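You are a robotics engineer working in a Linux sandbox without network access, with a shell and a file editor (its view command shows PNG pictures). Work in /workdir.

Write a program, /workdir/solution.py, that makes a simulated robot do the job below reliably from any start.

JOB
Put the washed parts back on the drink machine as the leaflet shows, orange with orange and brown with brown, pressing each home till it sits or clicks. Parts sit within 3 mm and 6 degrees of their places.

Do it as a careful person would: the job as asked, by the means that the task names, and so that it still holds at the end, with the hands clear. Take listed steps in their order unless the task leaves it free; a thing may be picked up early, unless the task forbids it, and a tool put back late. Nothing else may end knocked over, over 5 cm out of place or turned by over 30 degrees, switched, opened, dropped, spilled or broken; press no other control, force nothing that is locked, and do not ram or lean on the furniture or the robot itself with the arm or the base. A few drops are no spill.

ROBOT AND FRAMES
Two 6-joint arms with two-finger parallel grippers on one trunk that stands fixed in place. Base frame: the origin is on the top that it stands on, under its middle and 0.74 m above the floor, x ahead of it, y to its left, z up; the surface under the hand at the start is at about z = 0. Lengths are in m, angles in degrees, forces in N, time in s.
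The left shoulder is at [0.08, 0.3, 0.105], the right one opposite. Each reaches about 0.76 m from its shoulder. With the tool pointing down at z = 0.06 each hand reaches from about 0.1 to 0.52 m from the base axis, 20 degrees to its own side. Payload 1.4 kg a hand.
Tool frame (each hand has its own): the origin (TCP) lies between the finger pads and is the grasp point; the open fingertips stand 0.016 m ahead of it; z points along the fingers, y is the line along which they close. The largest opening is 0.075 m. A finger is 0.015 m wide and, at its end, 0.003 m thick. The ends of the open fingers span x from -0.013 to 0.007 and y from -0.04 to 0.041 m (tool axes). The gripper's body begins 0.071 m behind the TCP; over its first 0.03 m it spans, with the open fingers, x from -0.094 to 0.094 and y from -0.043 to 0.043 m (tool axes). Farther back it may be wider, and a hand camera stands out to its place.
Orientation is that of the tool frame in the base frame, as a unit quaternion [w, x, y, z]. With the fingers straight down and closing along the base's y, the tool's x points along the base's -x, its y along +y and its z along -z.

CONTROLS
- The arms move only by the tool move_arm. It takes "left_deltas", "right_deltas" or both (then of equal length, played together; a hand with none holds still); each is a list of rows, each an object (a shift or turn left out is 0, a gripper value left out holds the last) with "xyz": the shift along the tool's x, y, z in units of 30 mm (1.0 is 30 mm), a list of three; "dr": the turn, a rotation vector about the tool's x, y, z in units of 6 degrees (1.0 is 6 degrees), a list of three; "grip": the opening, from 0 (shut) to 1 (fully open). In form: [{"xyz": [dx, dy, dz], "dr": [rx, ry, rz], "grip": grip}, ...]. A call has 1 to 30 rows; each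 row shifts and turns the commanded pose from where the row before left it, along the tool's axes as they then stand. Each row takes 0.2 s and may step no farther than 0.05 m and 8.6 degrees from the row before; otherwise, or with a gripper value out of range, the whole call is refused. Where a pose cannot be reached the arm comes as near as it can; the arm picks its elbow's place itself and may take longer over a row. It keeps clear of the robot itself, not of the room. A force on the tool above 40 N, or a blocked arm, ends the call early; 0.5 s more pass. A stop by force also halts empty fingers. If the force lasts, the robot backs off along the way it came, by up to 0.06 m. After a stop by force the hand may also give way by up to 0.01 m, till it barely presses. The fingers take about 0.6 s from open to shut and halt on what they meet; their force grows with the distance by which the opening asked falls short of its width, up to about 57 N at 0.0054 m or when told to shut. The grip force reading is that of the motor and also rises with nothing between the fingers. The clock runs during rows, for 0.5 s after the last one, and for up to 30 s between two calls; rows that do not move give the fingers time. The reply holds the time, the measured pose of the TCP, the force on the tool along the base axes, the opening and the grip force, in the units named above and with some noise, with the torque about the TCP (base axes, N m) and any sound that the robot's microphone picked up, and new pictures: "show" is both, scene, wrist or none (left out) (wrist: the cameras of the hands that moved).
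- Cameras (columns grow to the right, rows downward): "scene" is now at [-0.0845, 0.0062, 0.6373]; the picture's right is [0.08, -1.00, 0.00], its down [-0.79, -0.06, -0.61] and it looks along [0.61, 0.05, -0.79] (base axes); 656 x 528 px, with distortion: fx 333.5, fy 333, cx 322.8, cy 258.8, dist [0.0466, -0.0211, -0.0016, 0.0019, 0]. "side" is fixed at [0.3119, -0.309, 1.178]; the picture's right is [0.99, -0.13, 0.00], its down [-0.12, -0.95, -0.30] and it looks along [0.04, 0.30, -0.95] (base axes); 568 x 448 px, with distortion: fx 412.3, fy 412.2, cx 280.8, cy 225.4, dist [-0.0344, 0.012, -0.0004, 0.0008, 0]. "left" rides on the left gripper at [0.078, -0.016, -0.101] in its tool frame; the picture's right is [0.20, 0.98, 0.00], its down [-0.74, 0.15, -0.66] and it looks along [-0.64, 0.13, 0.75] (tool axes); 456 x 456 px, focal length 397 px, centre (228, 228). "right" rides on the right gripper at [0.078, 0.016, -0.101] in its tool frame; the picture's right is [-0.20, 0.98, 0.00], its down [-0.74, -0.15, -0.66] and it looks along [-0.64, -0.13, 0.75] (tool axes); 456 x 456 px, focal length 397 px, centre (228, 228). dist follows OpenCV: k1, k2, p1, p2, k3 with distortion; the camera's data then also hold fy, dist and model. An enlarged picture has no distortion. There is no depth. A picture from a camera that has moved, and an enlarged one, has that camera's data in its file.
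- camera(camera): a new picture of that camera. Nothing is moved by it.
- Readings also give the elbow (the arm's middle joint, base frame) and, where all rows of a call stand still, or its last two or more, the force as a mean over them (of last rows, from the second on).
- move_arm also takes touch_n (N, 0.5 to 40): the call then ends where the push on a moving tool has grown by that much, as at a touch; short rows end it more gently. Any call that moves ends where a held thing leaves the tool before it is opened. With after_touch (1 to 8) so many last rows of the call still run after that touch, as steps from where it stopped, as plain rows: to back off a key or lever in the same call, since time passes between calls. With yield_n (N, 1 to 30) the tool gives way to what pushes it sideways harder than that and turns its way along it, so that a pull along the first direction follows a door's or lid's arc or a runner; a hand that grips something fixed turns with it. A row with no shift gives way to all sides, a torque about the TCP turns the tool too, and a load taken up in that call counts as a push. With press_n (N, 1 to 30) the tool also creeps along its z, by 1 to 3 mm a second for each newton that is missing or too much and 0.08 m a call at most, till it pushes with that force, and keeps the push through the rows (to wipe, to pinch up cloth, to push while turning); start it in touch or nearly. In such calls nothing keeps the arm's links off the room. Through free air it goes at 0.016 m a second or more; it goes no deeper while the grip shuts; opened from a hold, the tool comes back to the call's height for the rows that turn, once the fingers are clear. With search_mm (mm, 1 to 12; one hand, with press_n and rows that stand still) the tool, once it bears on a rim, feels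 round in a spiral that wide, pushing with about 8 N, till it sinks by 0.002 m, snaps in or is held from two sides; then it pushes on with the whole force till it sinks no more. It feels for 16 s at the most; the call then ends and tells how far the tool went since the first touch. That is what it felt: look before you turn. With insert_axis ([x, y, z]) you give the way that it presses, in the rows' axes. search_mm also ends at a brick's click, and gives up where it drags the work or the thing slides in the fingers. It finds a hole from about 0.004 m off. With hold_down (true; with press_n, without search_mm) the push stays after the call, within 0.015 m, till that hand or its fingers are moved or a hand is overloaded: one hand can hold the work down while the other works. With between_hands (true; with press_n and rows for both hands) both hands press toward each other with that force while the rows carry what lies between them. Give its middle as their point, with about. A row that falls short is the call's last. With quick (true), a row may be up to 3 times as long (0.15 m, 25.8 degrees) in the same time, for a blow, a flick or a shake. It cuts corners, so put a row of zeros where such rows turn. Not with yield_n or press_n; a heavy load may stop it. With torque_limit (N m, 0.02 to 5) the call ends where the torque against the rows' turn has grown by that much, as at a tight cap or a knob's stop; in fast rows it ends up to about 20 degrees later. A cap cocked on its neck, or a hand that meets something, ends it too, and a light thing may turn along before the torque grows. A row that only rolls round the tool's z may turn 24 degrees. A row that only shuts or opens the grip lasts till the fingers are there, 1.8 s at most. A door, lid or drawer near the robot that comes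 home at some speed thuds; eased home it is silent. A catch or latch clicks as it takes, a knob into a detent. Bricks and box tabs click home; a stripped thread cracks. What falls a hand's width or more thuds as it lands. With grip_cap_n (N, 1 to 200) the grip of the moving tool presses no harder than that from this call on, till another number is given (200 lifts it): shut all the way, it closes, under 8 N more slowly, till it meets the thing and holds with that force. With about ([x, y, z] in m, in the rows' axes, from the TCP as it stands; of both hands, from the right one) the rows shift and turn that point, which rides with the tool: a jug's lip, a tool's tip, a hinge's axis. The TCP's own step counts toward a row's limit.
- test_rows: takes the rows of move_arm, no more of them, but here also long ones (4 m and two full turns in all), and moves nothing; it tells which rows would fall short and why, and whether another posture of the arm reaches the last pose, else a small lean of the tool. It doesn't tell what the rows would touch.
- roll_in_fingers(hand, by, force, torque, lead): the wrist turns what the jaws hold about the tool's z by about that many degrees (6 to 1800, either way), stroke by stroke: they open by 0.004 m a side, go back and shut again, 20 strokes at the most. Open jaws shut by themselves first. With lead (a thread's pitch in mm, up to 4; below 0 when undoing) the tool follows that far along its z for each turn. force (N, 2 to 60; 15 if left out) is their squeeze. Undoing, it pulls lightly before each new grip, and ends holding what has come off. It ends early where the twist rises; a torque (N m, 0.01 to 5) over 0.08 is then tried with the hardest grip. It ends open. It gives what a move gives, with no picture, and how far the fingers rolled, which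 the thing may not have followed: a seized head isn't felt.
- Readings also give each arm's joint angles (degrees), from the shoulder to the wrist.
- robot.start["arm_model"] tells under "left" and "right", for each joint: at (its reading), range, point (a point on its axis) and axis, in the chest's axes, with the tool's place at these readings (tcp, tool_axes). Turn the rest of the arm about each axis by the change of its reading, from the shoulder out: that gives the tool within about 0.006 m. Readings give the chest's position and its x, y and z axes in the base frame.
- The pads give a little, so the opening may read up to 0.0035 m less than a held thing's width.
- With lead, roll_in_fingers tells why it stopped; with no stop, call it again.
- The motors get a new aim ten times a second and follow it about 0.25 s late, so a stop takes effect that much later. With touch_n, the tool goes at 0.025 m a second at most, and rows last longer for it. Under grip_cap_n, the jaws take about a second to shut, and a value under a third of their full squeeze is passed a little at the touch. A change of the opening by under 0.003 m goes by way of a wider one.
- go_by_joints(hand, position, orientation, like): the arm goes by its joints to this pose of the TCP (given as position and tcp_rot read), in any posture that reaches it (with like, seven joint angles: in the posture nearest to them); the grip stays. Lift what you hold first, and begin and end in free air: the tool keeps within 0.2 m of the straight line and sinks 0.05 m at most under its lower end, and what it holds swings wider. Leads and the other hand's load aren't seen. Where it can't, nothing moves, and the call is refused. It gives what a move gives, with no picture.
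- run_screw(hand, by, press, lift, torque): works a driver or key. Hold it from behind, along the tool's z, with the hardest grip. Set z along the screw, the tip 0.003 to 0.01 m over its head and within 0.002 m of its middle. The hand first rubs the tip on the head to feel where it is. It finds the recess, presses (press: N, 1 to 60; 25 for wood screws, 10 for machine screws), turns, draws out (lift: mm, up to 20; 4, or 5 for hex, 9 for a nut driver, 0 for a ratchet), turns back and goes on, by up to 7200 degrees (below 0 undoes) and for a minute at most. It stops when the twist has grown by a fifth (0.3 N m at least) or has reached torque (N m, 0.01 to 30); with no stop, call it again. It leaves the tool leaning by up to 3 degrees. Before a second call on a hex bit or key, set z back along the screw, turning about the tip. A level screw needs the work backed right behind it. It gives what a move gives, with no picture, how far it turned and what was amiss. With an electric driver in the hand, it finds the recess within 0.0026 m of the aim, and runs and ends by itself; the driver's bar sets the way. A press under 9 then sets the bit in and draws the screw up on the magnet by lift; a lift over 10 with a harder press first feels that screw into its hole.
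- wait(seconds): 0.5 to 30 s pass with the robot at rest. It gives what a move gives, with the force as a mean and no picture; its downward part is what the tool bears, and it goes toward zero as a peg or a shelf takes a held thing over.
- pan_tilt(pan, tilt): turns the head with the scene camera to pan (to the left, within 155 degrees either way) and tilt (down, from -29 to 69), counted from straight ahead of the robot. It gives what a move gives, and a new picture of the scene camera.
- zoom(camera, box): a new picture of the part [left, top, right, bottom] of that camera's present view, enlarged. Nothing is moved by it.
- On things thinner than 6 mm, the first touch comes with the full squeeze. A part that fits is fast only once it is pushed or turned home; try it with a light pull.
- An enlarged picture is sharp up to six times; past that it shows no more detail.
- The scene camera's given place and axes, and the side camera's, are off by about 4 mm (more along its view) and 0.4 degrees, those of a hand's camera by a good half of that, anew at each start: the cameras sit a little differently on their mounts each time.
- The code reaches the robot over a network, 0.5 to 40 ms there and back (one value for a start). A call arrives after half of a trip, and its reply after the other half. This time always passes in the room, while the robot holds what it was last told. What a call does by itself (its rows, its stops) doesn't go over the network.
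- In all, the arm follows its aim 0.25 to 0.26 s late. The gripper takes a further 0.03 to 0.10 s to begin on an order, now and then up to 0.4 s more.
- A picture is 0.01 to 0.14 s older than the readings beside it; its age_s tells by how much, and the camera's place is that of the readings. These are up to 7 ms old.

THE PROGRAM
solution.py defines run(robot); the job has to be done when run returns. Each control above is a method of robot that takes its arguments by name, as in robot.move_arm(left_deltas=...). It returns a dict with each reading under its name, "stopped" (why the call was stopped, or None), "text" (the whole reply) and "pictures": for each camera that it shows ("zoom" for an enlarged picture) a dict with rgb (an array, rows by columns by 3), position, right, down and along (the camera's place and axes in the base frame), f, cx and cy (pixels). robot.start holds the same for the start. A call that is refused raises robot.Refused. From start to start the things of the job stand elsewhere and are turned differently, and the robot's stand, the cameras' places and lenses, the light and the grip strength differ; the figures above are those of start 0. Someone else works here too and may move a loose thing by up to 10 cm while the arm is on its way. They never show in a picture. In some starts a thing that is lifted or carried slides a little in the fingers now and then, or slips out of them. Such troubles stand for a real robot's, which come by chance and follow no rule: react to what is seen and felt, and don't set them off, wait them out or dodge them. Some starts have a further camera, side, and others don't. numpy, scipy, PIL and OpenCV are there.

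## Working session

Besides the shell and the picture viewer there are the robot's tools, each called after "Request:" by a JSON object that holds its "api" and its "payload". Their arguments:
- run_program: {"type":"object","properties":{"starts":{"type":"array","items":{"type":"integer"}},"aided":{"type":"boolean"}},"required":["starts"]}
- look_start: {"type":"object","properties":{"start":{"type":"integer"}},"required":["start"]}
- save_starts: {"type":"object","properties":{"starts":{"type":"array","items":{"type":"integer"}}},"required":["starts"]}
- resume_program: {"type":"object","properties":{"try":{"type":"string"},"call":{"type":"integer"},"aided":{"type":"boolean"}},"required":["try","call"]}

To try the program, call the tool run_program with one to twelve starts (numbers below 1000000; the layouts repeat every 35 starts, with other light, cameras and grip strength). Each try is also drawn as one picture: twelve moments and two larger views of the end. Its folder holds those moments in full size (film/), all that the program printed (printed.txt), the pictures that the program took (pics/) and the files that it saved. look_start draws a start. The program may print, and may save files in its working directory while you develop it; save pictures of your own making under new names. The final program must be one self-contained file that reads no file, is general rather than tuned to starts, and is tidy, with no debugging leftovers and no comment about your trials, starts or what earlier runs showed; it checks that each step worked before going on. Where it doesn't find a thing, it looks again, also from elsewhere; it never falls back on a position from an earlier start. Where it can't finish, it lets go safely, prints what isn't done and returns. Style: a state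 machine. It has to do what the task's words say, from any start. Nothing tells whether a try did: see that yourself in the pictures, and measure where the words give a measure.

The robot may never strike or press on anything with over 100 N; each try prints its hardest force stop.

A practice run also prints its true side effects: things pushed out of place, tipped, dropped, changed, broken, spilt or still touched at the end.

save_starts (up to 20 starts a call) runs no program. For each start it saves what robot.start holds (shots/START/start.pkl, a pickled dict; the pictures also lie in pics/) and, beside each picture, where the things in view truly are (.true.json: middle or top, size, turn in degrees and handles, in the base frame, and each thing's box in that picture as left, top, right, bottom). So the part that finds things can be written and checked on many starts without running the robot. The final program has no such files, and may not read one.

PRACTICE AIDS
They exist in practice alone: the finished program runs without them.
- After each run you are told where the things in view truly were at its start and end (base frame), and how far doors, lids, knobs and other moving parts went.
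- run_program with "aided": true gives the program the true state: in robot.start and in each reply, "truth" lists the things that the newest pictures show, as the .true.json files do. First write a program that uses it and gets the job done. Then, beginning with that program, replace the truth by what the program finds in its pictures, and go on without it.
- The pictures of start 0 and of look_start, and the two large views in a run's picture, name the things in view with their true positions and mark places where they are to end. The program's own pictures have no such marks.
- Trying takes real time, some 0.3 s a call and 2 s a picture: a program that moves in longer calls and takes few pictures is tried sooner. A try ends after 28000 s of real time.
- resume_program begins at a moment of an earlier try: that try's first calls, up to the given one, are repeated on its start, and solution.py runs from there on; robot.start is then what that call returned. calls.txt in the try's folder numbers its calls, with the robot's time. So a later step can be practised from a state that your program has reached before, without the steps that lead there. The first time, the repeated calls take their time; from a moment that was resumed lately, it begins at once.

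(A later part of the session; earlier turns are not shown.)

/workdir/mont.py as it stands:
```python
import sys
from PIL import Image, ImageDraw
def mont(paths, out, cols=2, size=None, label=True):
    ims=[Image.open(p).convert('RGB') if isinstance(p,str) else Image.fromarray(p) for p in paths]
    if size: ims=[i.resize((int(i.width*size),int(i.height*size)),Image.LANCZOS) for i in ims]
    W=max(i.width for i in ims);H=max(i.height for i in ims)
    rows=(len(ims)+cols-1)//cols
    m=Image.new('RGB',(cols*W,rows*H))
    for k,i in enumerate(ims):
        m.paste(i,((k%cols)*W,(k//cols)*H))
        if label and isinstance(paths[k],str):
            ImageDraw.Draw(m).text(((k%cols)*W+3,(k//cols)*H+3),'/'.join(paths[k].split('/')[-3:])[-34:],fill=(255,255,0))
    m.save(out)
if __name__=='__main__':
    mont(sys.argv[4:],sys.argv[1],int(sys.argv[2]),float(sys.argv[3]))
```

```bash
cd /workdir && python3 mont.py /tmp/a.jpg 1 0.9 runs/022_start0/v032.jpg runs/022_start0/v043.jpg runs/022_start0/v066.jpg
```

```text
(no output)
```

```bash
cd /workdir && wc -l src/*
```

```text
  130 src/10_geometry.py
  177 src/20_solids.py
  154 src/30_shapes.py
  112 src/35_parts.py
  238 src/40_vision.py
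  123 src/50_kinematics.py
  211 src/60_arm.py
  117 src/70_planning.py
  161 src/80_bench.py
   92 src/85_grasps.py
  301 src/90_job.py
 1816 total
```

```bash
cd /workdir && cat src/90_job.py
```

```text
# --------------------------------------------------------------------------
# The job, as a state machine: each state does one step and names the next
# --------------------------------------------------------------------------

def aside(side):
    return hand_at(150, 470 * side, 190, 50 * side, 15)


def drawn_back(hand):
    return shift(z=15) @ hand @ shift(z=-20)


class Job:
    def __init__(self, robot):
        self.robot, self.bench = robot, Bench(robot)
        self.todo = list(self.bench.parts)
        self.arm = self.grasp = None
        self.gate = self.misses = self.troubles = self.searches = 0

    def run(self, state=None):
        state = state or self.survey
        while state:
            try:
                state = state()
            except (Trouble, self.robot.Refused) as trouble:
                state = self.after(trouble)

    def after(self, trouble):
        self.troubles += 1
        return self.recover if self.troubles < 4 else None

    @property
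    def part(self):
        return self.todo[0]

    @property
    def kind(self):
        return self.part.kind

    @property
    def other(self):
        return self.bench.arms[-self.arm.side]

    @property
    def home(self):
        return self.bench.machine.world @ self.part.home

    @property
    def way(self):
        return self.bench.machine.world[:3, :3] @ self.kind.way

    @property
    def leads(self):
        return np.array(self.kind.gates[self.gate].leads) * MM

    def before(self, distance):
        return self.kind.before(distance, self.gate)

    def carrying(self, station):
        """The hand's pose that brings the part to a pose relative to its home."""
        return self.home @ station @ inverse(self.part.local)

    def off(self, station):
        """How far (mm) the part's leading points are from those of a pose: short of it, and beside the way."""
        miss = (carry(self.home @ station, self.leads) - carry(self.part.world, self.leads)) / MM
        return (miss @ self.way).max(), np.linalg.norm(np.cross(miss, self.way), axis=1).max()

    def holding(self):
        return self.arm.width > 0.6 and abs(self.arm.width - self.kind.width) < 4

    def go(self, arm, goal, opening=None):
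        room = Room(arm, self.bench.obstacles(arm), arm.width if opening is None else opening, arm.held)
        arm.travel(room.route(arm.chain.joints(goal)), opening=opening)

    def withdraw(self, arm):
        """Draw an empty hand back, till its fingers are free to open and shut."""
        steps = np.array(list(product((0, 15, 30, 50), (0, 20, 40, 65), (0, 20), (0, 8))))
        goals = [shift(-back, 0, up) @ arm.hand.world @ shift(z=-out) @ spin(y=-pitch) for up, out, back, pitch in steps]
        lines = np.array([arm.line(goal) for goal in goals])
        now, shut, wide = (Room(arm, self.bench.obstacles(arm), opening) for opening in (arm.width, 0, WIDEST))
        able = np.flatnonzero(now.leeway(lines).min(1) > min(now.leeway(arm.q) - 0.5, 2))
        lines = lines[able]
        along = now.gaps(lines[:, [1, 2, 4, 6]]).min(1) / MM
        clear = np.minimum(shut.gaps(lines[:, -1]), wide.gaps(lines[:, -1]) + 5 * MM) / MM
        merit = 4 * np.minimum(along, 4) + np.minimum(clear, 15) - np.linalg.norm(steps[able], axis=1) / 15
        arm.travel(lines[merit.argmax()], 14)

    def post_watcher(self, working):
        """Bring the other hand to where it sees the part go in, clear of the working arm at a pose."""
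        arm, (x, y, z) = self.other, carry(self.part.home @ self.kind.before(0), self.part.shape.middle) / MM
        posts, costs = [], []
        for back, out, high, yaw, pitch in product(range(-130, 0, 30), range(110, 240, 30), range(160, 330, 25),
                                                   (-14, 0, 14), (-7, 0, 7)):
            ahead, across = x - back, y - out * arm.side
            aim = np.arctan2([across, z - high], [ahead, np.hypot(ahead, across) + 128]) / DEG
            posts.append(hand_at(back, out * arm.side, high, aim[0] + yaw, aim[1] + 60 + pitch))
            costs.append(abs(high - z - 75) / 40 + abs(abs(aim[0]) - 65) / 12 + abs(out - 150) / 60
                         + abs(yaw) / 14 + abs(pitch) / 7)
        posts, costs = self.bench.machine.world @ np.array(posts), np.array(costs)
        room = Room(arm, self.bench.standing() + self.arm.ghost(self.arm.chain.joints(working)), 0)
        q = arm.chain.joints(posts)
        good = np.argsort(costs + np.maximum(12 - room.leeway(q), 0))[:250]
        costs = costs[good] + np.maximum(12 - room.leeway(q[good]), 0) + np.maximum(35 - room.gaps(q[good]) / MM, 0) / 3
        self.go(arm, posts[good[np.nanargmin(costs)]], 0)
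        self.bench.look(arm)

    def look(self):
        return self.bench.look(self.arm, self.part, self.other)

    def let_go(self, arm):
        part, arm.held = arm.held, None
        part.attach(self.bench.machine)
        arm.grip(self.kind.opening)
        self.withdraw(arm)

    def survey(self):
        bench = self.bench
        for side, arm in bench.arms.items():
            up = shift(-40, 0, 60) @ arm.hand.world @ spin(y=-12)
            arm.travel(np.vstack([arm.line(up), arm.chain.joints(aside(side))]), 40)
        bench.survey()
        for part in bench.missing(self.todo):
            bench.search(part)
        for side, arm in bench.arms.items():
            bench.find_fingers(arm)
            for place in (bench.machine.world @ hand_at(-40, 190 * side, 190, -10 * side, 20),
                          bench.mats[side].world @ hand_at(-110, 0, 150, 0, 10)):
                self.go(arm, place)
                bench.look(arm)
        return self.plan

    def plan(self):
        if not self.todo:
            return self.finish
        self.grasp = Planner(self.bench, self.part).grasp()
        self.arm, self.gate, self.misses = self.grasp.arm, 0, 0
        return self.pick

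    def pick(self):
        arm, other, part, grasp = self.arm, self.other, self.part, self.grasp
        grip = grasp.lean @ grasp.grip
        rise = shift(z=(part.shape.high[2] - carry(grip, TIPS)[:, 2].min()) / MM + 18)
        near = Room(arm, other.bodies, self.kind.opening).gaps(arm.chain.joints(rise @ part.world @ grip))
        if other.held is None and near < 35 * MM:
            self.go(other, aside(other.side))
        self.go(arm, rise @ part.world @ grip, self.kind.opening)
        self.bench.look(arm, part)
        if self.bench.sight(part) < 0.3 or (not self.searches and self.bench.missing(self.todo)):
            return self.search
        arm.glide(part.world @ grip)
        arm.grip(0)
        if not self.holding():
            raise Trouble("the fingers did not close on it")
        if other.held is part:
            self.let_go(other)
        part.put(part.world @ grasp.lean)
        part.doubt = part.doubt + seen_from(inverse(grip), spread(0.1, 1.5, 0.1, 0.01, 0.01, 2))
        self.bench.look(arm, part)
        part.attach(arm.hand)
        arm.held, arm.clicked, part.taken = part, False, part.local
        room = Room(arm, [], 0)
        lift = next((mm for mm in (35, 25) if room.leeway(arm.chain.joints(shift(z=mm) @ arm.hand.world)) > 2), 15)
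        arm.glide(shift(z=lift) @ arm.hand.world)
        self.bench.look(arm, part)
        return self.carry if grasp.spot is None else self.set_down

    def search(self):
        self.searches += 1
        if self.searches > 4:
            raise Trouble("it was not found")
        lost = {self.part, *self.bench.missing(self.todo)}
        for side, arm in self.bench.arms.items():
            if arm.held is None:
                self.go(arm, aside(side))
        for part in lost:
            self.bench.search(part)
        return self.plan

    def set_down(self):
        arm, part = self.arm, self.part
        goal = self.grasp.spot @ inverse(part.local)
        self.go(self.other, aside(self.other.side))
        self.go(arm, shift(z=15) @ goal)
        self.bench.look(arm, part)
        arm.push(self.grasp.spot @ inverse(part.local), DOWN, carry(part.local, part.shape.middle), 3)
        self.bench.look(arm, part)
        part.doubt = spread(2, 2, 1, 0.5, 0.5, 2)
        if self.kind.stands:
            self.let_go(arm)
            part.put(shift(*part.world[:2, 3] / MM, self.grasp.spot[2, 3] / MM) @ spin(z=heading(part.world)))
            part.doubt = lying(2, 2)
        else:
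            part.attach(self.bench.machine)
        return self.plan

    def carry(self):
        arm, part, kind = self.arm, self.part, self.kind
        strains = Planner(self.bench, part).placing(arm.side, kind.alike @ inverse(part.local))
        turned = inverse(kind.alike[strains.argmin()])
        part.local, part.taken, self.gate = part.local @ turned, part.taken @ turned, 0
        if arm.side != part.side:
            self.go(self.other, aside(self.other.side))
            self.go(arm, self.carrying(self.before(15)))
        self.post_watcher(self.carrying(self.before(0)))
        self.go(arm, self.carrying(self.before(15)))
        self.look()
        return self.align

    def align(self):
        for _ in range(3):
            self.arm.approach(self.carrying(self.before(3)), self.way, carry(self.part.local, self.leads))
            self.look()
            if self.off(self.before(3))[1] < 1.3:
                break
        return self.enter

    def enter(self):
        across = self.bench.machine.world[:3, ["xyz".index(axis) for axis in self.kind.gates[self.gate].loose]].T
        self.arm.feel(self.carrying(self.before(-6)), across, carry(self.part.local, self.leads).mean(0))
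        self.look()
        if self.off(self.before(0))[0] > -1.5:
            self.misses += 1
            if self.misses > 4:
                raise Trouble("it does not go in")
            return self.align
        if self.gate + 1 == len(self.kind.gates):
            return self.press
        self.gate += 1
        self.arm.glide(self.carrying(self.before(6)), 4)
        return self.align

    def press(self):
        kind, point = self.kind, carry(self.part.local, self.leads).mean(0)
        for force in (kind.force, 1.5 * kind.force):
            self.arm.push(self.carrying(kind.rest), self.way, point, force)
            self.look()
            if self.off(kind.rest)[0] < (1.5 if kind.shoves is None else 8):
                if self.arm.clicked or not kind.clicks or kind.shoves is not None:
                    return self.release
        raise Trouble("it does not go all the way in")

    def release(self):
        self.let_go(self.arm)
        if self.kind.shoves is None:
            self.part.local = self.part.home
        self.part.doubt = spread(2, 2, 2, 2, 2, 2)
        self.look()
        return self.check if self.kind.shoves is None else self.shove

    def shove(self):
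        arm, part, kind = self.arm, self.part, self.kind
        room = Room(arm, self.bench.obstacles(arm, part), 0)
        back = shift(*-10 * kind.way)
        strains = room.strain(part.world @ back @ kind.shoves) + room.strain(self.home @ kind.shoves)
        if not np.isfinite(strains.min()):
            raise Trouble("no finger reaches it")
        hand = kind.shoves[strains.argmin()]
        self.go(arm, drawn_back(part.world @ back @ hand), 0)
        self.look()
        arm.approach(part.world @ back @ hand, self.way, TIPS[:1], 1.5)
        arm.push(self.home @ shift(*3 * kind.way) @ hand, self.way, TIPS[1], 15, pace=6)
        arm.glide(self.home @ shift(*-20 * kind.way) @ hand)
        part.local, part.doubt = part.home, spread(4, 2, 2, 2, 2, 2)
        self.withdraw(arm)
        self.look()
        return self.check

    def check(self):
        part = self.todo.pop(0)
        miss = difference(part.home, part.local)
        astray = motion(miss * [1, 1, 0, 0, 0, part.kind.turns != ROUND])
        for other in self.todo:
            if other.kind.seat == part.name and (other.side == part.side or len(part.kind.sides) == 1):
                other.home = part.home @ astray @ inverse(part.home) @ other.home
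        self.troubles = self.searches = 0
        return self.plan

    def recover(self):
        arm = self.arm
        if arm.held is not None and self.holding():
            self.bench.look(arm, self.part)
            short, beside = self.off(self.before(0))
            if beside < 5 and short < 10:
                return self.press if short < -1.5 else self.align
            return self.carry if self.grasp.spot is None else self.set_down
        if arm.held is not None:
            self.let_go(arm)
        else:
            arm.grip(self.kind.opening)
            self.withdraw(arm)
        return self.search

    def finish(self):
        for side, arm in self.bench.arms.items():
            self.go(arm, aside(side))


def run(robot):
    Job(robot).run()
```

```bash
cd /workdir && cat src/10_geometry.py src/20_solids.py src/30_shapes.py
```

```text
from dataclasses import dataclass, replace
from itertools import product

import cv2
import numpy as np
from scipy.linalg import block_diag
from scipy.ndimage import maximum_filter
from scipy.sparse.csgraph import dijkstra
from scipy.spatial import ConvexHull
from scipy.spatial.transform import Rotation

MM = 0.001
DEG = np.pi / 180


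# --------------------------------------------------------------------------
# Rigid motions
# --------------------------------------------------------------------------

def turn(vector):
    """Rotation matrix of a rotation vector."""
    return cv2.Rodrigues(np.asarray(vector, float).reshape(3, 1))[0]


def turn_vector(matrix):
    return Rotation.from_matrix(matrix).as_rotvec()


def pose(matrix=None, position=(0, 0, 0)):
    result = np.eye(4)
    if matrix is not None:
        result[:3, :3] = matrix
    result[:3, 3] = position
    return result


def shift(x=0.0, y=0.0, z=0.0):
    """A translation, given in mm."""
    return pose(None, np.array([x, y, z]) * MM)


def spin(x=0.0, y=0.0, z=0.0):
    """A rotation, given as a vector in degrees."""
    return pose(turn(np.array([x, y, z]) * DEG))


def tilt(point, x=0.0, y=0.0):
    """A rotation about a point, given in mm."""
    return shift(*point) @ spin(x, y) @ inverse(shift(*point))


def hand_at(x, y, z, yaw=0.0, pitch=0.0):
    """A pose of the hand, with the fingers pointing down and by the pitch forward."""
    return shift(x, y, z) @ spin(z=yaw) @ spin(y=180 - pitch)


def inverse(frame):
    return pose(frame[:3, :3].T, -frame[:3, :3].T @ frame[:3, 3])


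def carry(frame, points):
    return np.asarray(points) @ frame[:3, :3].T + frame[:3, 3]


def carry_each(frames, points):
    return points @ np.swapaxes(frames[..., :3, :3], -1, -2) + frames[..., None, :3, 3]


def motion(twist):
    return pose(turn(twist[3:]), twist[:3])


def difference(a, b):
    """The shift and turn that take pose a to pose b, in a's axes."""
    between = inverse(a) @ b
    return np.r_[between[:3, 3], turn_vector(between[:3, :3])]


def blend(a, b, share):
    return a @ motion(difference(a, b) * share)


def heading(frame):
    return np.arctan2(frame[1, 0], frame[0, 0]) / DEG


def lean(frame):
    return np.arccos(np.clip(frame[2, 2], -1, 1)) / DEG


def unit(vectors):
    return vectors / np.maximum(np.linalg.norm(vectors, axis=-1, keepdims=True), 1e-12)


def spread(x, y, z, roll, pitch, yaw):
    """The covariance of a pose, from its standard deviations in mm and degrees."""
    return np.diag(np.array([x * MM, y * MM, z * MM, roll * DEG, pitch * DEG, yaw * DEG]) ** 2)


def seen_from(frame, covariance):
    """The covariance of a pose, for another pose that is fixed to it."""
    back = inverse(frame)
    adjoint = block_diag(back[:3, :3], back[:3, :3])
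    adjoint[:3, 3:] = np.cross(back[:3, 3], back[:3, :3].T).T
    return adjoint @ covariance @ adjoint.T


class Frame:
    """A pose relative to a parent frame."""

    def __init__(self, local=None, parent=None):
        self.local = np.eye(4) if local is None else local
        self.parent = parent

    @property
    def world(self):
        return self.local if self.parent is None else self.parent.world @ self.local

    def put(self, world):
        self.local = world if self.parent is None else inverse(self.parent.world) @ world

    def attach(self, parent):
        world = self.world
        self.parent = parent
        self.put(world)

    def rides_on(self, other):
        return self is other or (self.parent is not None and self.parent.rides_on(other))


# --------------------------------------------------------------------------
# Solids: what a ray meets, and where the edges run (measures in mm)
# --------------------------------------------------------------------------

EDGE_STEP = 1.237 * MM
FAR = 9.0
UNKNOWN = (-1, -1, -1)
AXES = {"z": np.eye(3), "x": turn([0, 90 * DEG, 0]), "y": turn([-90 * DEG, 0, 0])}


def along_line(a, b):
    count = int(np.linalg.norm(b - a) / EDGE_STEP) + 1
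    share = (np.arange(count)[:, None] + 0.5) / count
    return a + (b - a) * share, np.tile(unit(b - a), (count, 1))


class Block:
    """A convex piece; a plain one hides what is behind it but shows no edges."""

    def __init__(self, corners, colour, plain=False):
        self.corners = np.asarray(corners, float) * MM
        self.colour = colour
        hull = ConvexHull(self.corners)
        planes = hull.equations
        self.planes = planes[np.unique(planes.round(6), axis=0, return_index=True)[1]]
        creases = {tuple(sorted(set(hull.simplices[i]) & set(hull.simplices[j])))
                   for i, beside in enumerate(hull.neighbors) for j in beside
                   if planes[i, :3] @ planes[j, :3] < 0.97}
        self.lines = [] if plain else [along_line(*self.corners[list(ends)])
                                       for ends in sorted(creases)]


def box(xs, ys, zs, colour, plain=False):
    return Block([(x, y, z) for x in xs for y in ys for z in zs], colour, plain)


class Turned:
    """A piece turned about an axis from a profile of (radius, height) points."""

    def __init__(self, profile, colour, at=(0, 0, 0), axis="z", plain=False):
        self.profile = np.asarray(profile, float) * MM
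        self.colour = colour
        self.plain = plain
        self.place = pose(AXES[axis], np.asarray(at) * MM)
        radius, heights = self.profile[:, 0].max(), self.profile[:, 1]
        self.corners = carry(self.place, [(x, y, z) for x in (-radius, radius) for y in (-radius, radius)
                                          for z in (heights.min(), heights.max())])
        self.lines = [] if plain else [self.circle(r, h) for r, h in self.profile if r > 0]
        section = np.vstack([self.profile, self.profile * [-1, 1]])
        self.sides = ConvexHull([*section, *section - [0, 1e-5]]).equations

    def circle(self, radius, height):
        angle = np.linspace(0, 2 * np.pi, int(2 * np.pi * radius / EDGE_STEP) + 1, endpoint=False)
        cos, sin, zero = np.cos(angle), np.sin(angle), np.zeros_like(angle)
        return (carry(self.place, np.c_[radius * cos, radius * sin, zero + height]),
                np.c_[-sin, cos, zero] @ self.place[:3, :3].T)

    def core(self):
        heights = self.profile[:, 1]
        return carry(self.place, np.linspace(heights.min(), heights.max(), 20)[:, None] * [0, 0, 1])

    def outline(self, eye):
        """The lines along which the sides turn away from the eye."""
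        x, y, z = carry(inverse(self.place), eye)
        lines = []
        for (r0, h0), (r1, h1) in zip(self.profile, self.profile[1:]):
            if self.plain or h0 == h1:
                continue
            ratio = (r0 + (r1 - r0) * (z - h0) / (h1 - h0)) / np.hypot(x, y)
            for side in (-1, 1) if abs(ratio) < 1 else ():
                angle = np.arctan2(y, x) + side * np.arccos(ratio)
                ends = [(r * np.cos(angle), r * np.sin(angle), h) for r, h in ((r0, h0), (r1, h1))]
                lines.append(along_line(*carry(self.place, ends)))
        return lines

    def distance(self, points):
        """How far points lie outside, were the piece filled."""
        local = carry(inverse(self.place), points)
        return (np.c_[np.hypot(local[:, 0], local[:, 1]), local[:, 2], np.ones(len(local))] @ self.sides.T).max(1)

    def cast(self, eye, rays):
        origin, ways = carry(inverse(self.place), eye), rays @ self.place[:3, :3]
        best, normal = np.full(len(rays), FAR), np.zeros((len(rays), 3))
        for (r0, h0), (r1, h1) in zip(self.profile, self.profile[1:]):
            if h0 == h1:
                roots = [(h0 - origin[2]) / ways[:, 2]]
            else:
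                slope = (r1 - r0) / (h1 - h0)
                radius = r0 + slope * (origin[2] - h0)
                a = ways[:, 0] ** 2 + ways[:, 1] ** 2 - (slope * ways[:, 2]) ** 2
                b = ways[:, :2] @ origin[:2] - radius * slope * ways[:, 2]
                root = np.sqrt(b * b - a * (origin[:2] @ origin[:2] - radius ** 2))
                roots = [(-b - root) / a, (-b + root) / a]
            for depth in roots:
                point = origin + ways * depth[:, None]
                reach = np.hypot(point[:, 0], point[:, 1])
                within = (reach - r0) * (reach - r1) if h0 == h1 else (point[:, 2] - h0) * (point[:, 2] - h1)
                hit = (within <= 0) & (depth > 0) & (depth < best)
                best[hit] = depth[hit]
                normal[hit] = np.c_[point[hit, :2] / reach[hit, None] * (h1 - h0), np.full(hit.sum(), r0 - r1)]
        return best, unit(normal) @ self.place[:3, :3].T


class Shape:
    def __init__(self, *pieces):
        self.blocks = [p for p in pieces if isinstance(p, Block)]
        self.turned = [p for p in pieces if isinstance(p, Turned)]
        self.lines = [line for p in pieces for line in p.lines]
        corners = np.vstack([p.corners for p in pieces])
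        self.low, self.high = corners.min(0), corners.max(0)
        self.middle, self.bounds = (self.low + self.high) / 2, np.array(list(product(*zip(self.low, self.high))))
        if self.blocks:
            most = max(len(b.planes) for b in self.blocks)
            self.planes = np.array([np.resize(b.planes, (most, 4)) for b in self.blocks])
            self.colours = np.array([b.colour for b in self.blocks], float)

    def edges(self, eye):
        lines = self.lines + [line for p in self.turned for line in p.outline(eye)]
        if not lines:
            return np.zeros((0, 3)), np.zeros((0, 3))
        return np.vstack([line[0] for line in lines]), np.vstack([line[1] for line in lines])

    def distance(self, points):
        """How far points lie outside, or a little less."""
        gaps = [piece.distance(points) for piece in self.turned]
        if self.blocks:
            gaps.append((self.planes @ np.vstack([points.T, np.ones(len(points))])).max(1).min(0))
        return np.min(gaps, 0)

    def cast(self, eye, rays):
        """Which rays come near, and the depth, normal and colour of what each meets first."""
        low, high = ((corner - eye)[:, None] / rays.T.copy() for corner in (self.low - MM, self.high + MM))
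        near = np.flatnonzero(np.maximum(low, high).min(0) > np.minimum(low, high).max(0, initial=0))
        rays = rays[near]
        depth, normal, colour = np.full(len(near), FAR), np.zeros((len(near), 3)), np.zeros((len(near), 3))
        if self.blocks and len(near):
            slope = self.planes[..., :3] @ rays.T
            cross = -(self.planes @ [*eye, 1])[..., None] / slope
            entry = np.where(slope < 0, cross, -FAR)
            enter = entry.max(1)
            enter[(enter > np.where(slope >= 0, cross, FAR).min(1)) | (enter <= 0)] = FAR
            rows, first = np.arange(len(near)), enter.argmin(0)
            depth, colour = enter[first, rows], self.colours[first]
            normal = self.planes[first, entry[first, :, rows].argmax(1), :3]
        for piece in self.turned if len(near) else ():
            other, facing = piece.cast(eye, rays)
            hit = other < depth
            depth[hit], normal[hit], colour[hit] = other[hit], facing[hit], piece.colour
        return near, depth, normal, colour


class Body(Frame):
    def __init__(self, name, shape, local=None, parent=None):
        super().__init__(local, parent)
        self.name = name
        self.shape = shape

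    @property
    def middle(self):
        return carry(self.world, self.shape.middle)


def trace(bodies, eye, rays):
    """Depth, normal and colour of the first surface along each ray."""
    depth = np.full(len(rays), FAR)
    normal = np.tile([0.0, 0.0, 1.0], (len(rays), 1))
    colour = np.full((len(rays), 3), -1.0)
    with np.errstate(divide="ignore", invalid="ignore"):
        for body in bodies:
            place = body.world
            near, other, facing, tint = body.shape.cast(carry(inverse(place), eye), rays @ place[:3, :3])
            hit = other < depth[near]
            index = near[hit]
            depth[index], normal[index], colour[index] = other[hit], facing[hit] @ place[:3, :3].T, tint[hit]
    return depth, normal * -np.sign((normal * rays).sum(1))[:, None], colour


# --------------------------------------------------------------------------
# The machine, its parts and the hand (mm; x away from the robot, z up)
# --------------------------------------------------------------------------

DARK, BLACK, GREY = (66, 66, 72), (25, 25, 25), (48, 48, 46)
WHITE, STEEL, WOOD = (215, 218, 215), (125, 127, 138), (125, 100, 65)
GREEN, BLUE, SLATE, BEECH = (65, 155, 95), (60, 115, 185), (118, 135, 140), (200, 182, 130)
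LEFT, RIGHT = 1, -1
SIDES = (LEFT, RIGHT)
NAMES = {LEFT: "left", RIGHT: "right"}
TINT = {LEFT: (235, 130, 35), RIGHT: (105, 58, 48)}


def both(half, middle=0.0):
    return middle - half, middle + half


def tray(xs, half, zs, wall, colour, y=0.0):
    """Four walls round a rectangle."""
    return [box((xs[0], xs[0] + wall), both(half, y), zs, colour),
            box((xs[1] - wall, xs[1]), both(half, y), zs, colour),
            *(box(xs, (y + s * half, y + s * (half - wall)), zs, colour) for s in SIDES)]


def machine_shape():
    pieces = [box((36.3, 169.5), both(109.9), (0, 171.9), DARK),
              box((-46, 36.3), both(109.9), (115, 124.6), DARK),
              box((-69, 36.3), both(109.9), (0, 7.8), DARK)]
    for s in SIDES:
        rail = [(-69, 109.9), (-69, 101.2), (-55.8, 96.1), (36.3, 96.1), (36.3, 109.9)]
        pieces += [Turned([(0, 124.65), (7.5, 124.65)], BLACK, (0, 50 * s, 0)),
                   box((56.1, 146.4), both(22.1, 50 * s), (171, 172), TINT[s]),
                   *tray((42.2, 160.5), 32.3, (171.9, 178.3), 3.2, DARK, 50 * s),
                   box((-46, -30.5), (100.8 * s, 109.9 * s), (124.6, 160), DARK),
                   box((-46, -41.2), (94.3 * s, 100.8 * s), (124.6, 160), DARK),
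                   box((-35.1, -30.5), (94.3 * s, 100.8 * s), (124.6, 160), DARK),
                   Block([(x, y * s, z) for x, y in rail for z in (7.8, 17.6)], DARK)]
    return Shape(*pieces)


def mat_shape(side):
    pieces = [box((-180, 190), (-133 * side, 156.4 * side), (0, 8), SLATE),
              box(both(13.3, -140), both(13.3, 57 * side), (8, 28.3), WOOD),
              box(both(15.3, -140), both(15.3, -10 * side), (8, 20), WOOD)]
    for x in (-40, 40):
        pieces.append(box(both(3.9, x), both(12.2, -73 * side), (8, 15), WOOD))
        pieces += [box(both(3.9, x), both(1.9, 10.3 * s - 73 * side), (15, 22.6), WOOD) for s in SIDES]
    if side == RIGHT:
        pieces += tray(both(106.7, 25), 8.9, (8, 23.5), 5.7, WOOD, 113)
    return Shape(*pieces)


def pan_shape(side):
    return Shape(box(both(47.5), both(95), (0, 3), STEEL), *tray(both(47.5), 95, (0, 17.4), 2.4, STEEL),
                 *(box(both(45.1), (84.5 * s, 92.6 * s), (3, 10.2), STEEL) for s in SIDES))


def grille_shape(side):
    slots = [box(both(33.5), both(1.5, s * (15.1 + 11.3 * i)), (2, 3.05), UNKNOWN) for s in SIDES for i in range(7)]
    return Shape(box(both(43.6), both(91), (0, 3), STEEL), box(both(36), both(1.4), (3, 20.6), STEEL), *slots)


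def nozzle_shape(side):
    return Shape(Turned([(0, 0), (5, 0), (7, 3), (7, 20.6), (13.3, 20.6), (13.3, 31.7), (9.2, 31.7), (9.2, 22.9),
                         (3.9, 22.9), (3.9, 1)], BLUE))


def funnel_shape(side):
    return Shape(Turned([(0, 0), (6.6, 0), (8.6, 3), (8.6, 9), (26.9, 22.7), (26.9, 36.8), (23.6, 36.8), (23.6, 22.6),
                         (5, 11), (5, 1)], WHITE))


def trap_shape(side):
    return Shape(Turned([(14.3, 0), (23, 0), (23, 5), (26.9, 5), (26.9, 14.6), (14.3, 14.6), (14.3, 0.01)], GREEN))


def canister_shape(side):
    spout, wide = (-69.9, -40.2), both(17.1)
    pieces = [*tray((-40.2, 69.6), 28, (0, 80), 2.9, WHITE), box((-39, 68.5), both(27), (1, 30), WHITE, plain=True),
              box(spout, wide, (8.7, 15), WHITE), box((-69.9, -60.5), wide, (31.8, 45.2), WHITE),
              box((-49.6, -40.2), wide, (31.8, 45.2), WHITE), box((-40.3, -39), both(22), (55.3, 74.1), TINT[side])]
    for s in SIDES:
        pieces += [box(spout, (8.5 * s, 17.1 * s), (15, 31.8), WHITE),
                   box((-60.5, -49.6), (6.5 * s, 17.1 * s), (31.8, 45.2), WHITE),
                   box((-25.4, 55), (27 * s, 28.1 * s), (40, 68.2), TINT[side])]
    return Shape(*pieces)


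def auger_shape(side):
    return Shape(Turned([(0, -75.3), (7.4, -75.3), (7.4, -54), (0, -54)], BLACK, axis="x"),
                 Turned([(7, -54), (7, 65)], UNKNOWN, axis="x", plain=True),
                 Turned([(6.9, 65), (2.5, 75.7), (0, 75.7)], DARK, axis="x"))


def chute_shape(side):
    tint = TINT[side]
    return Shape(box(both(24.8), both(20.4), (38.3, 42.9), tint), box((-24.8, -22.1), both(20.4), (0, 38.3), tint),
                 box(both(5, 14.8), both(5.9), (28.9, 38.3), tint, plain=True),
                 *(box((-24.8, 10.6), (17.7 * s, 20.4 * s), (0, 38.3), tint) for s in SIDES))


def lid_shape(side):
    tint = TINT[side]
    return Shape(box(both(55.9), both(28.7), (5, 8), tint), box(both(23.9), both(6.5), (8, 20.2), tint),
                 box(both(50.8), both(23.9), (0, 5), tint))


def panel_shape(side):
    discs = [Turned([(0, -2.7), (11, -2.7)], TINT[s], (-50 * s, 0, 35), "y") for s in SIDES]
    return Shape(box(both(100), both(2.5), (0, 54.8), WHITE), *discs)


def finger_shape(s):
    def section(z, xs, ys):
        return [(x, s * y, z) for x in xs for y in ys]

    tip, knee = section(16, (-7.2, 5.2), (0, 2.2)), section(-13.1, (-30, 6.1), (0.3, 6.8))
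    root = section(-56.6, (-67.3, 6.8), (2.7, 24.6))
    foot = section(-56, (-72, 9), (1, 25)) + section(-72, (-88, 9), (1, 25))
    return Shape(Block(tip + knee, GREY), Block(knee + root, GREY), Block(foot, UNKNOWN, plain=True))


def hand_shape(mount):
    """The gripper's body, and the camera on its bracket."""
    camera = carry(mount, box(both(15), both(15), (-30, -2), UNKNOWN).corners) / MM
    ends = np.array([(-15, 0, -128), camera.mean(0) - [4, 0, 0]])
    bracket = [end + [0, y, z] for end in ends for y in both(7) for z in both(7)]
    return Shape(box((-94, 8), both(44), (-97, -71), UNKNOWN, plain=True), post(32, (-200, -97), (-44, 0, 0)),
                 Block(camera, UNKNOWN, plain=True), Block(bracket, UNKNOWN, plain=True))


def post(radius, heights, at=(0, 0, 0)):
    low, high = heights
    return Turned([(0, low), (radius, low), (radius, high), (0, high)], UNKNOWN, at, plain=True)


def trunk_shape():
    """The robot's mast and the feet of its arms."""
    return Shape(post(52, (0, 50)), post(30, (50, 500), (-15, 0, 0)),
                 *(post(45, (0, 140), (60, 300 * s, 0)) for s in SIDES),
                 *(box((22, 98), both(105, 300 * s), (0, 5), UNKNOWN, plain=True) for s in SIDES))


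def table_shape():
    return Shape(box((-360, 570), (-1200, 455), (-20, 0), BEECH, plain=True))


def keep_out_shape():
    """The room behind and beside the mats, where other things stand."""
    return Shape(box((362, 600), both(280), (0, 140), UNKNOWN, plain=True),
                 box((390, 600), both(280), (0, 600), UNKNOWN, plain=True),
                 box((10, 200), (-800, -480), (0, 70), UNKNOWN, plain=True))
```

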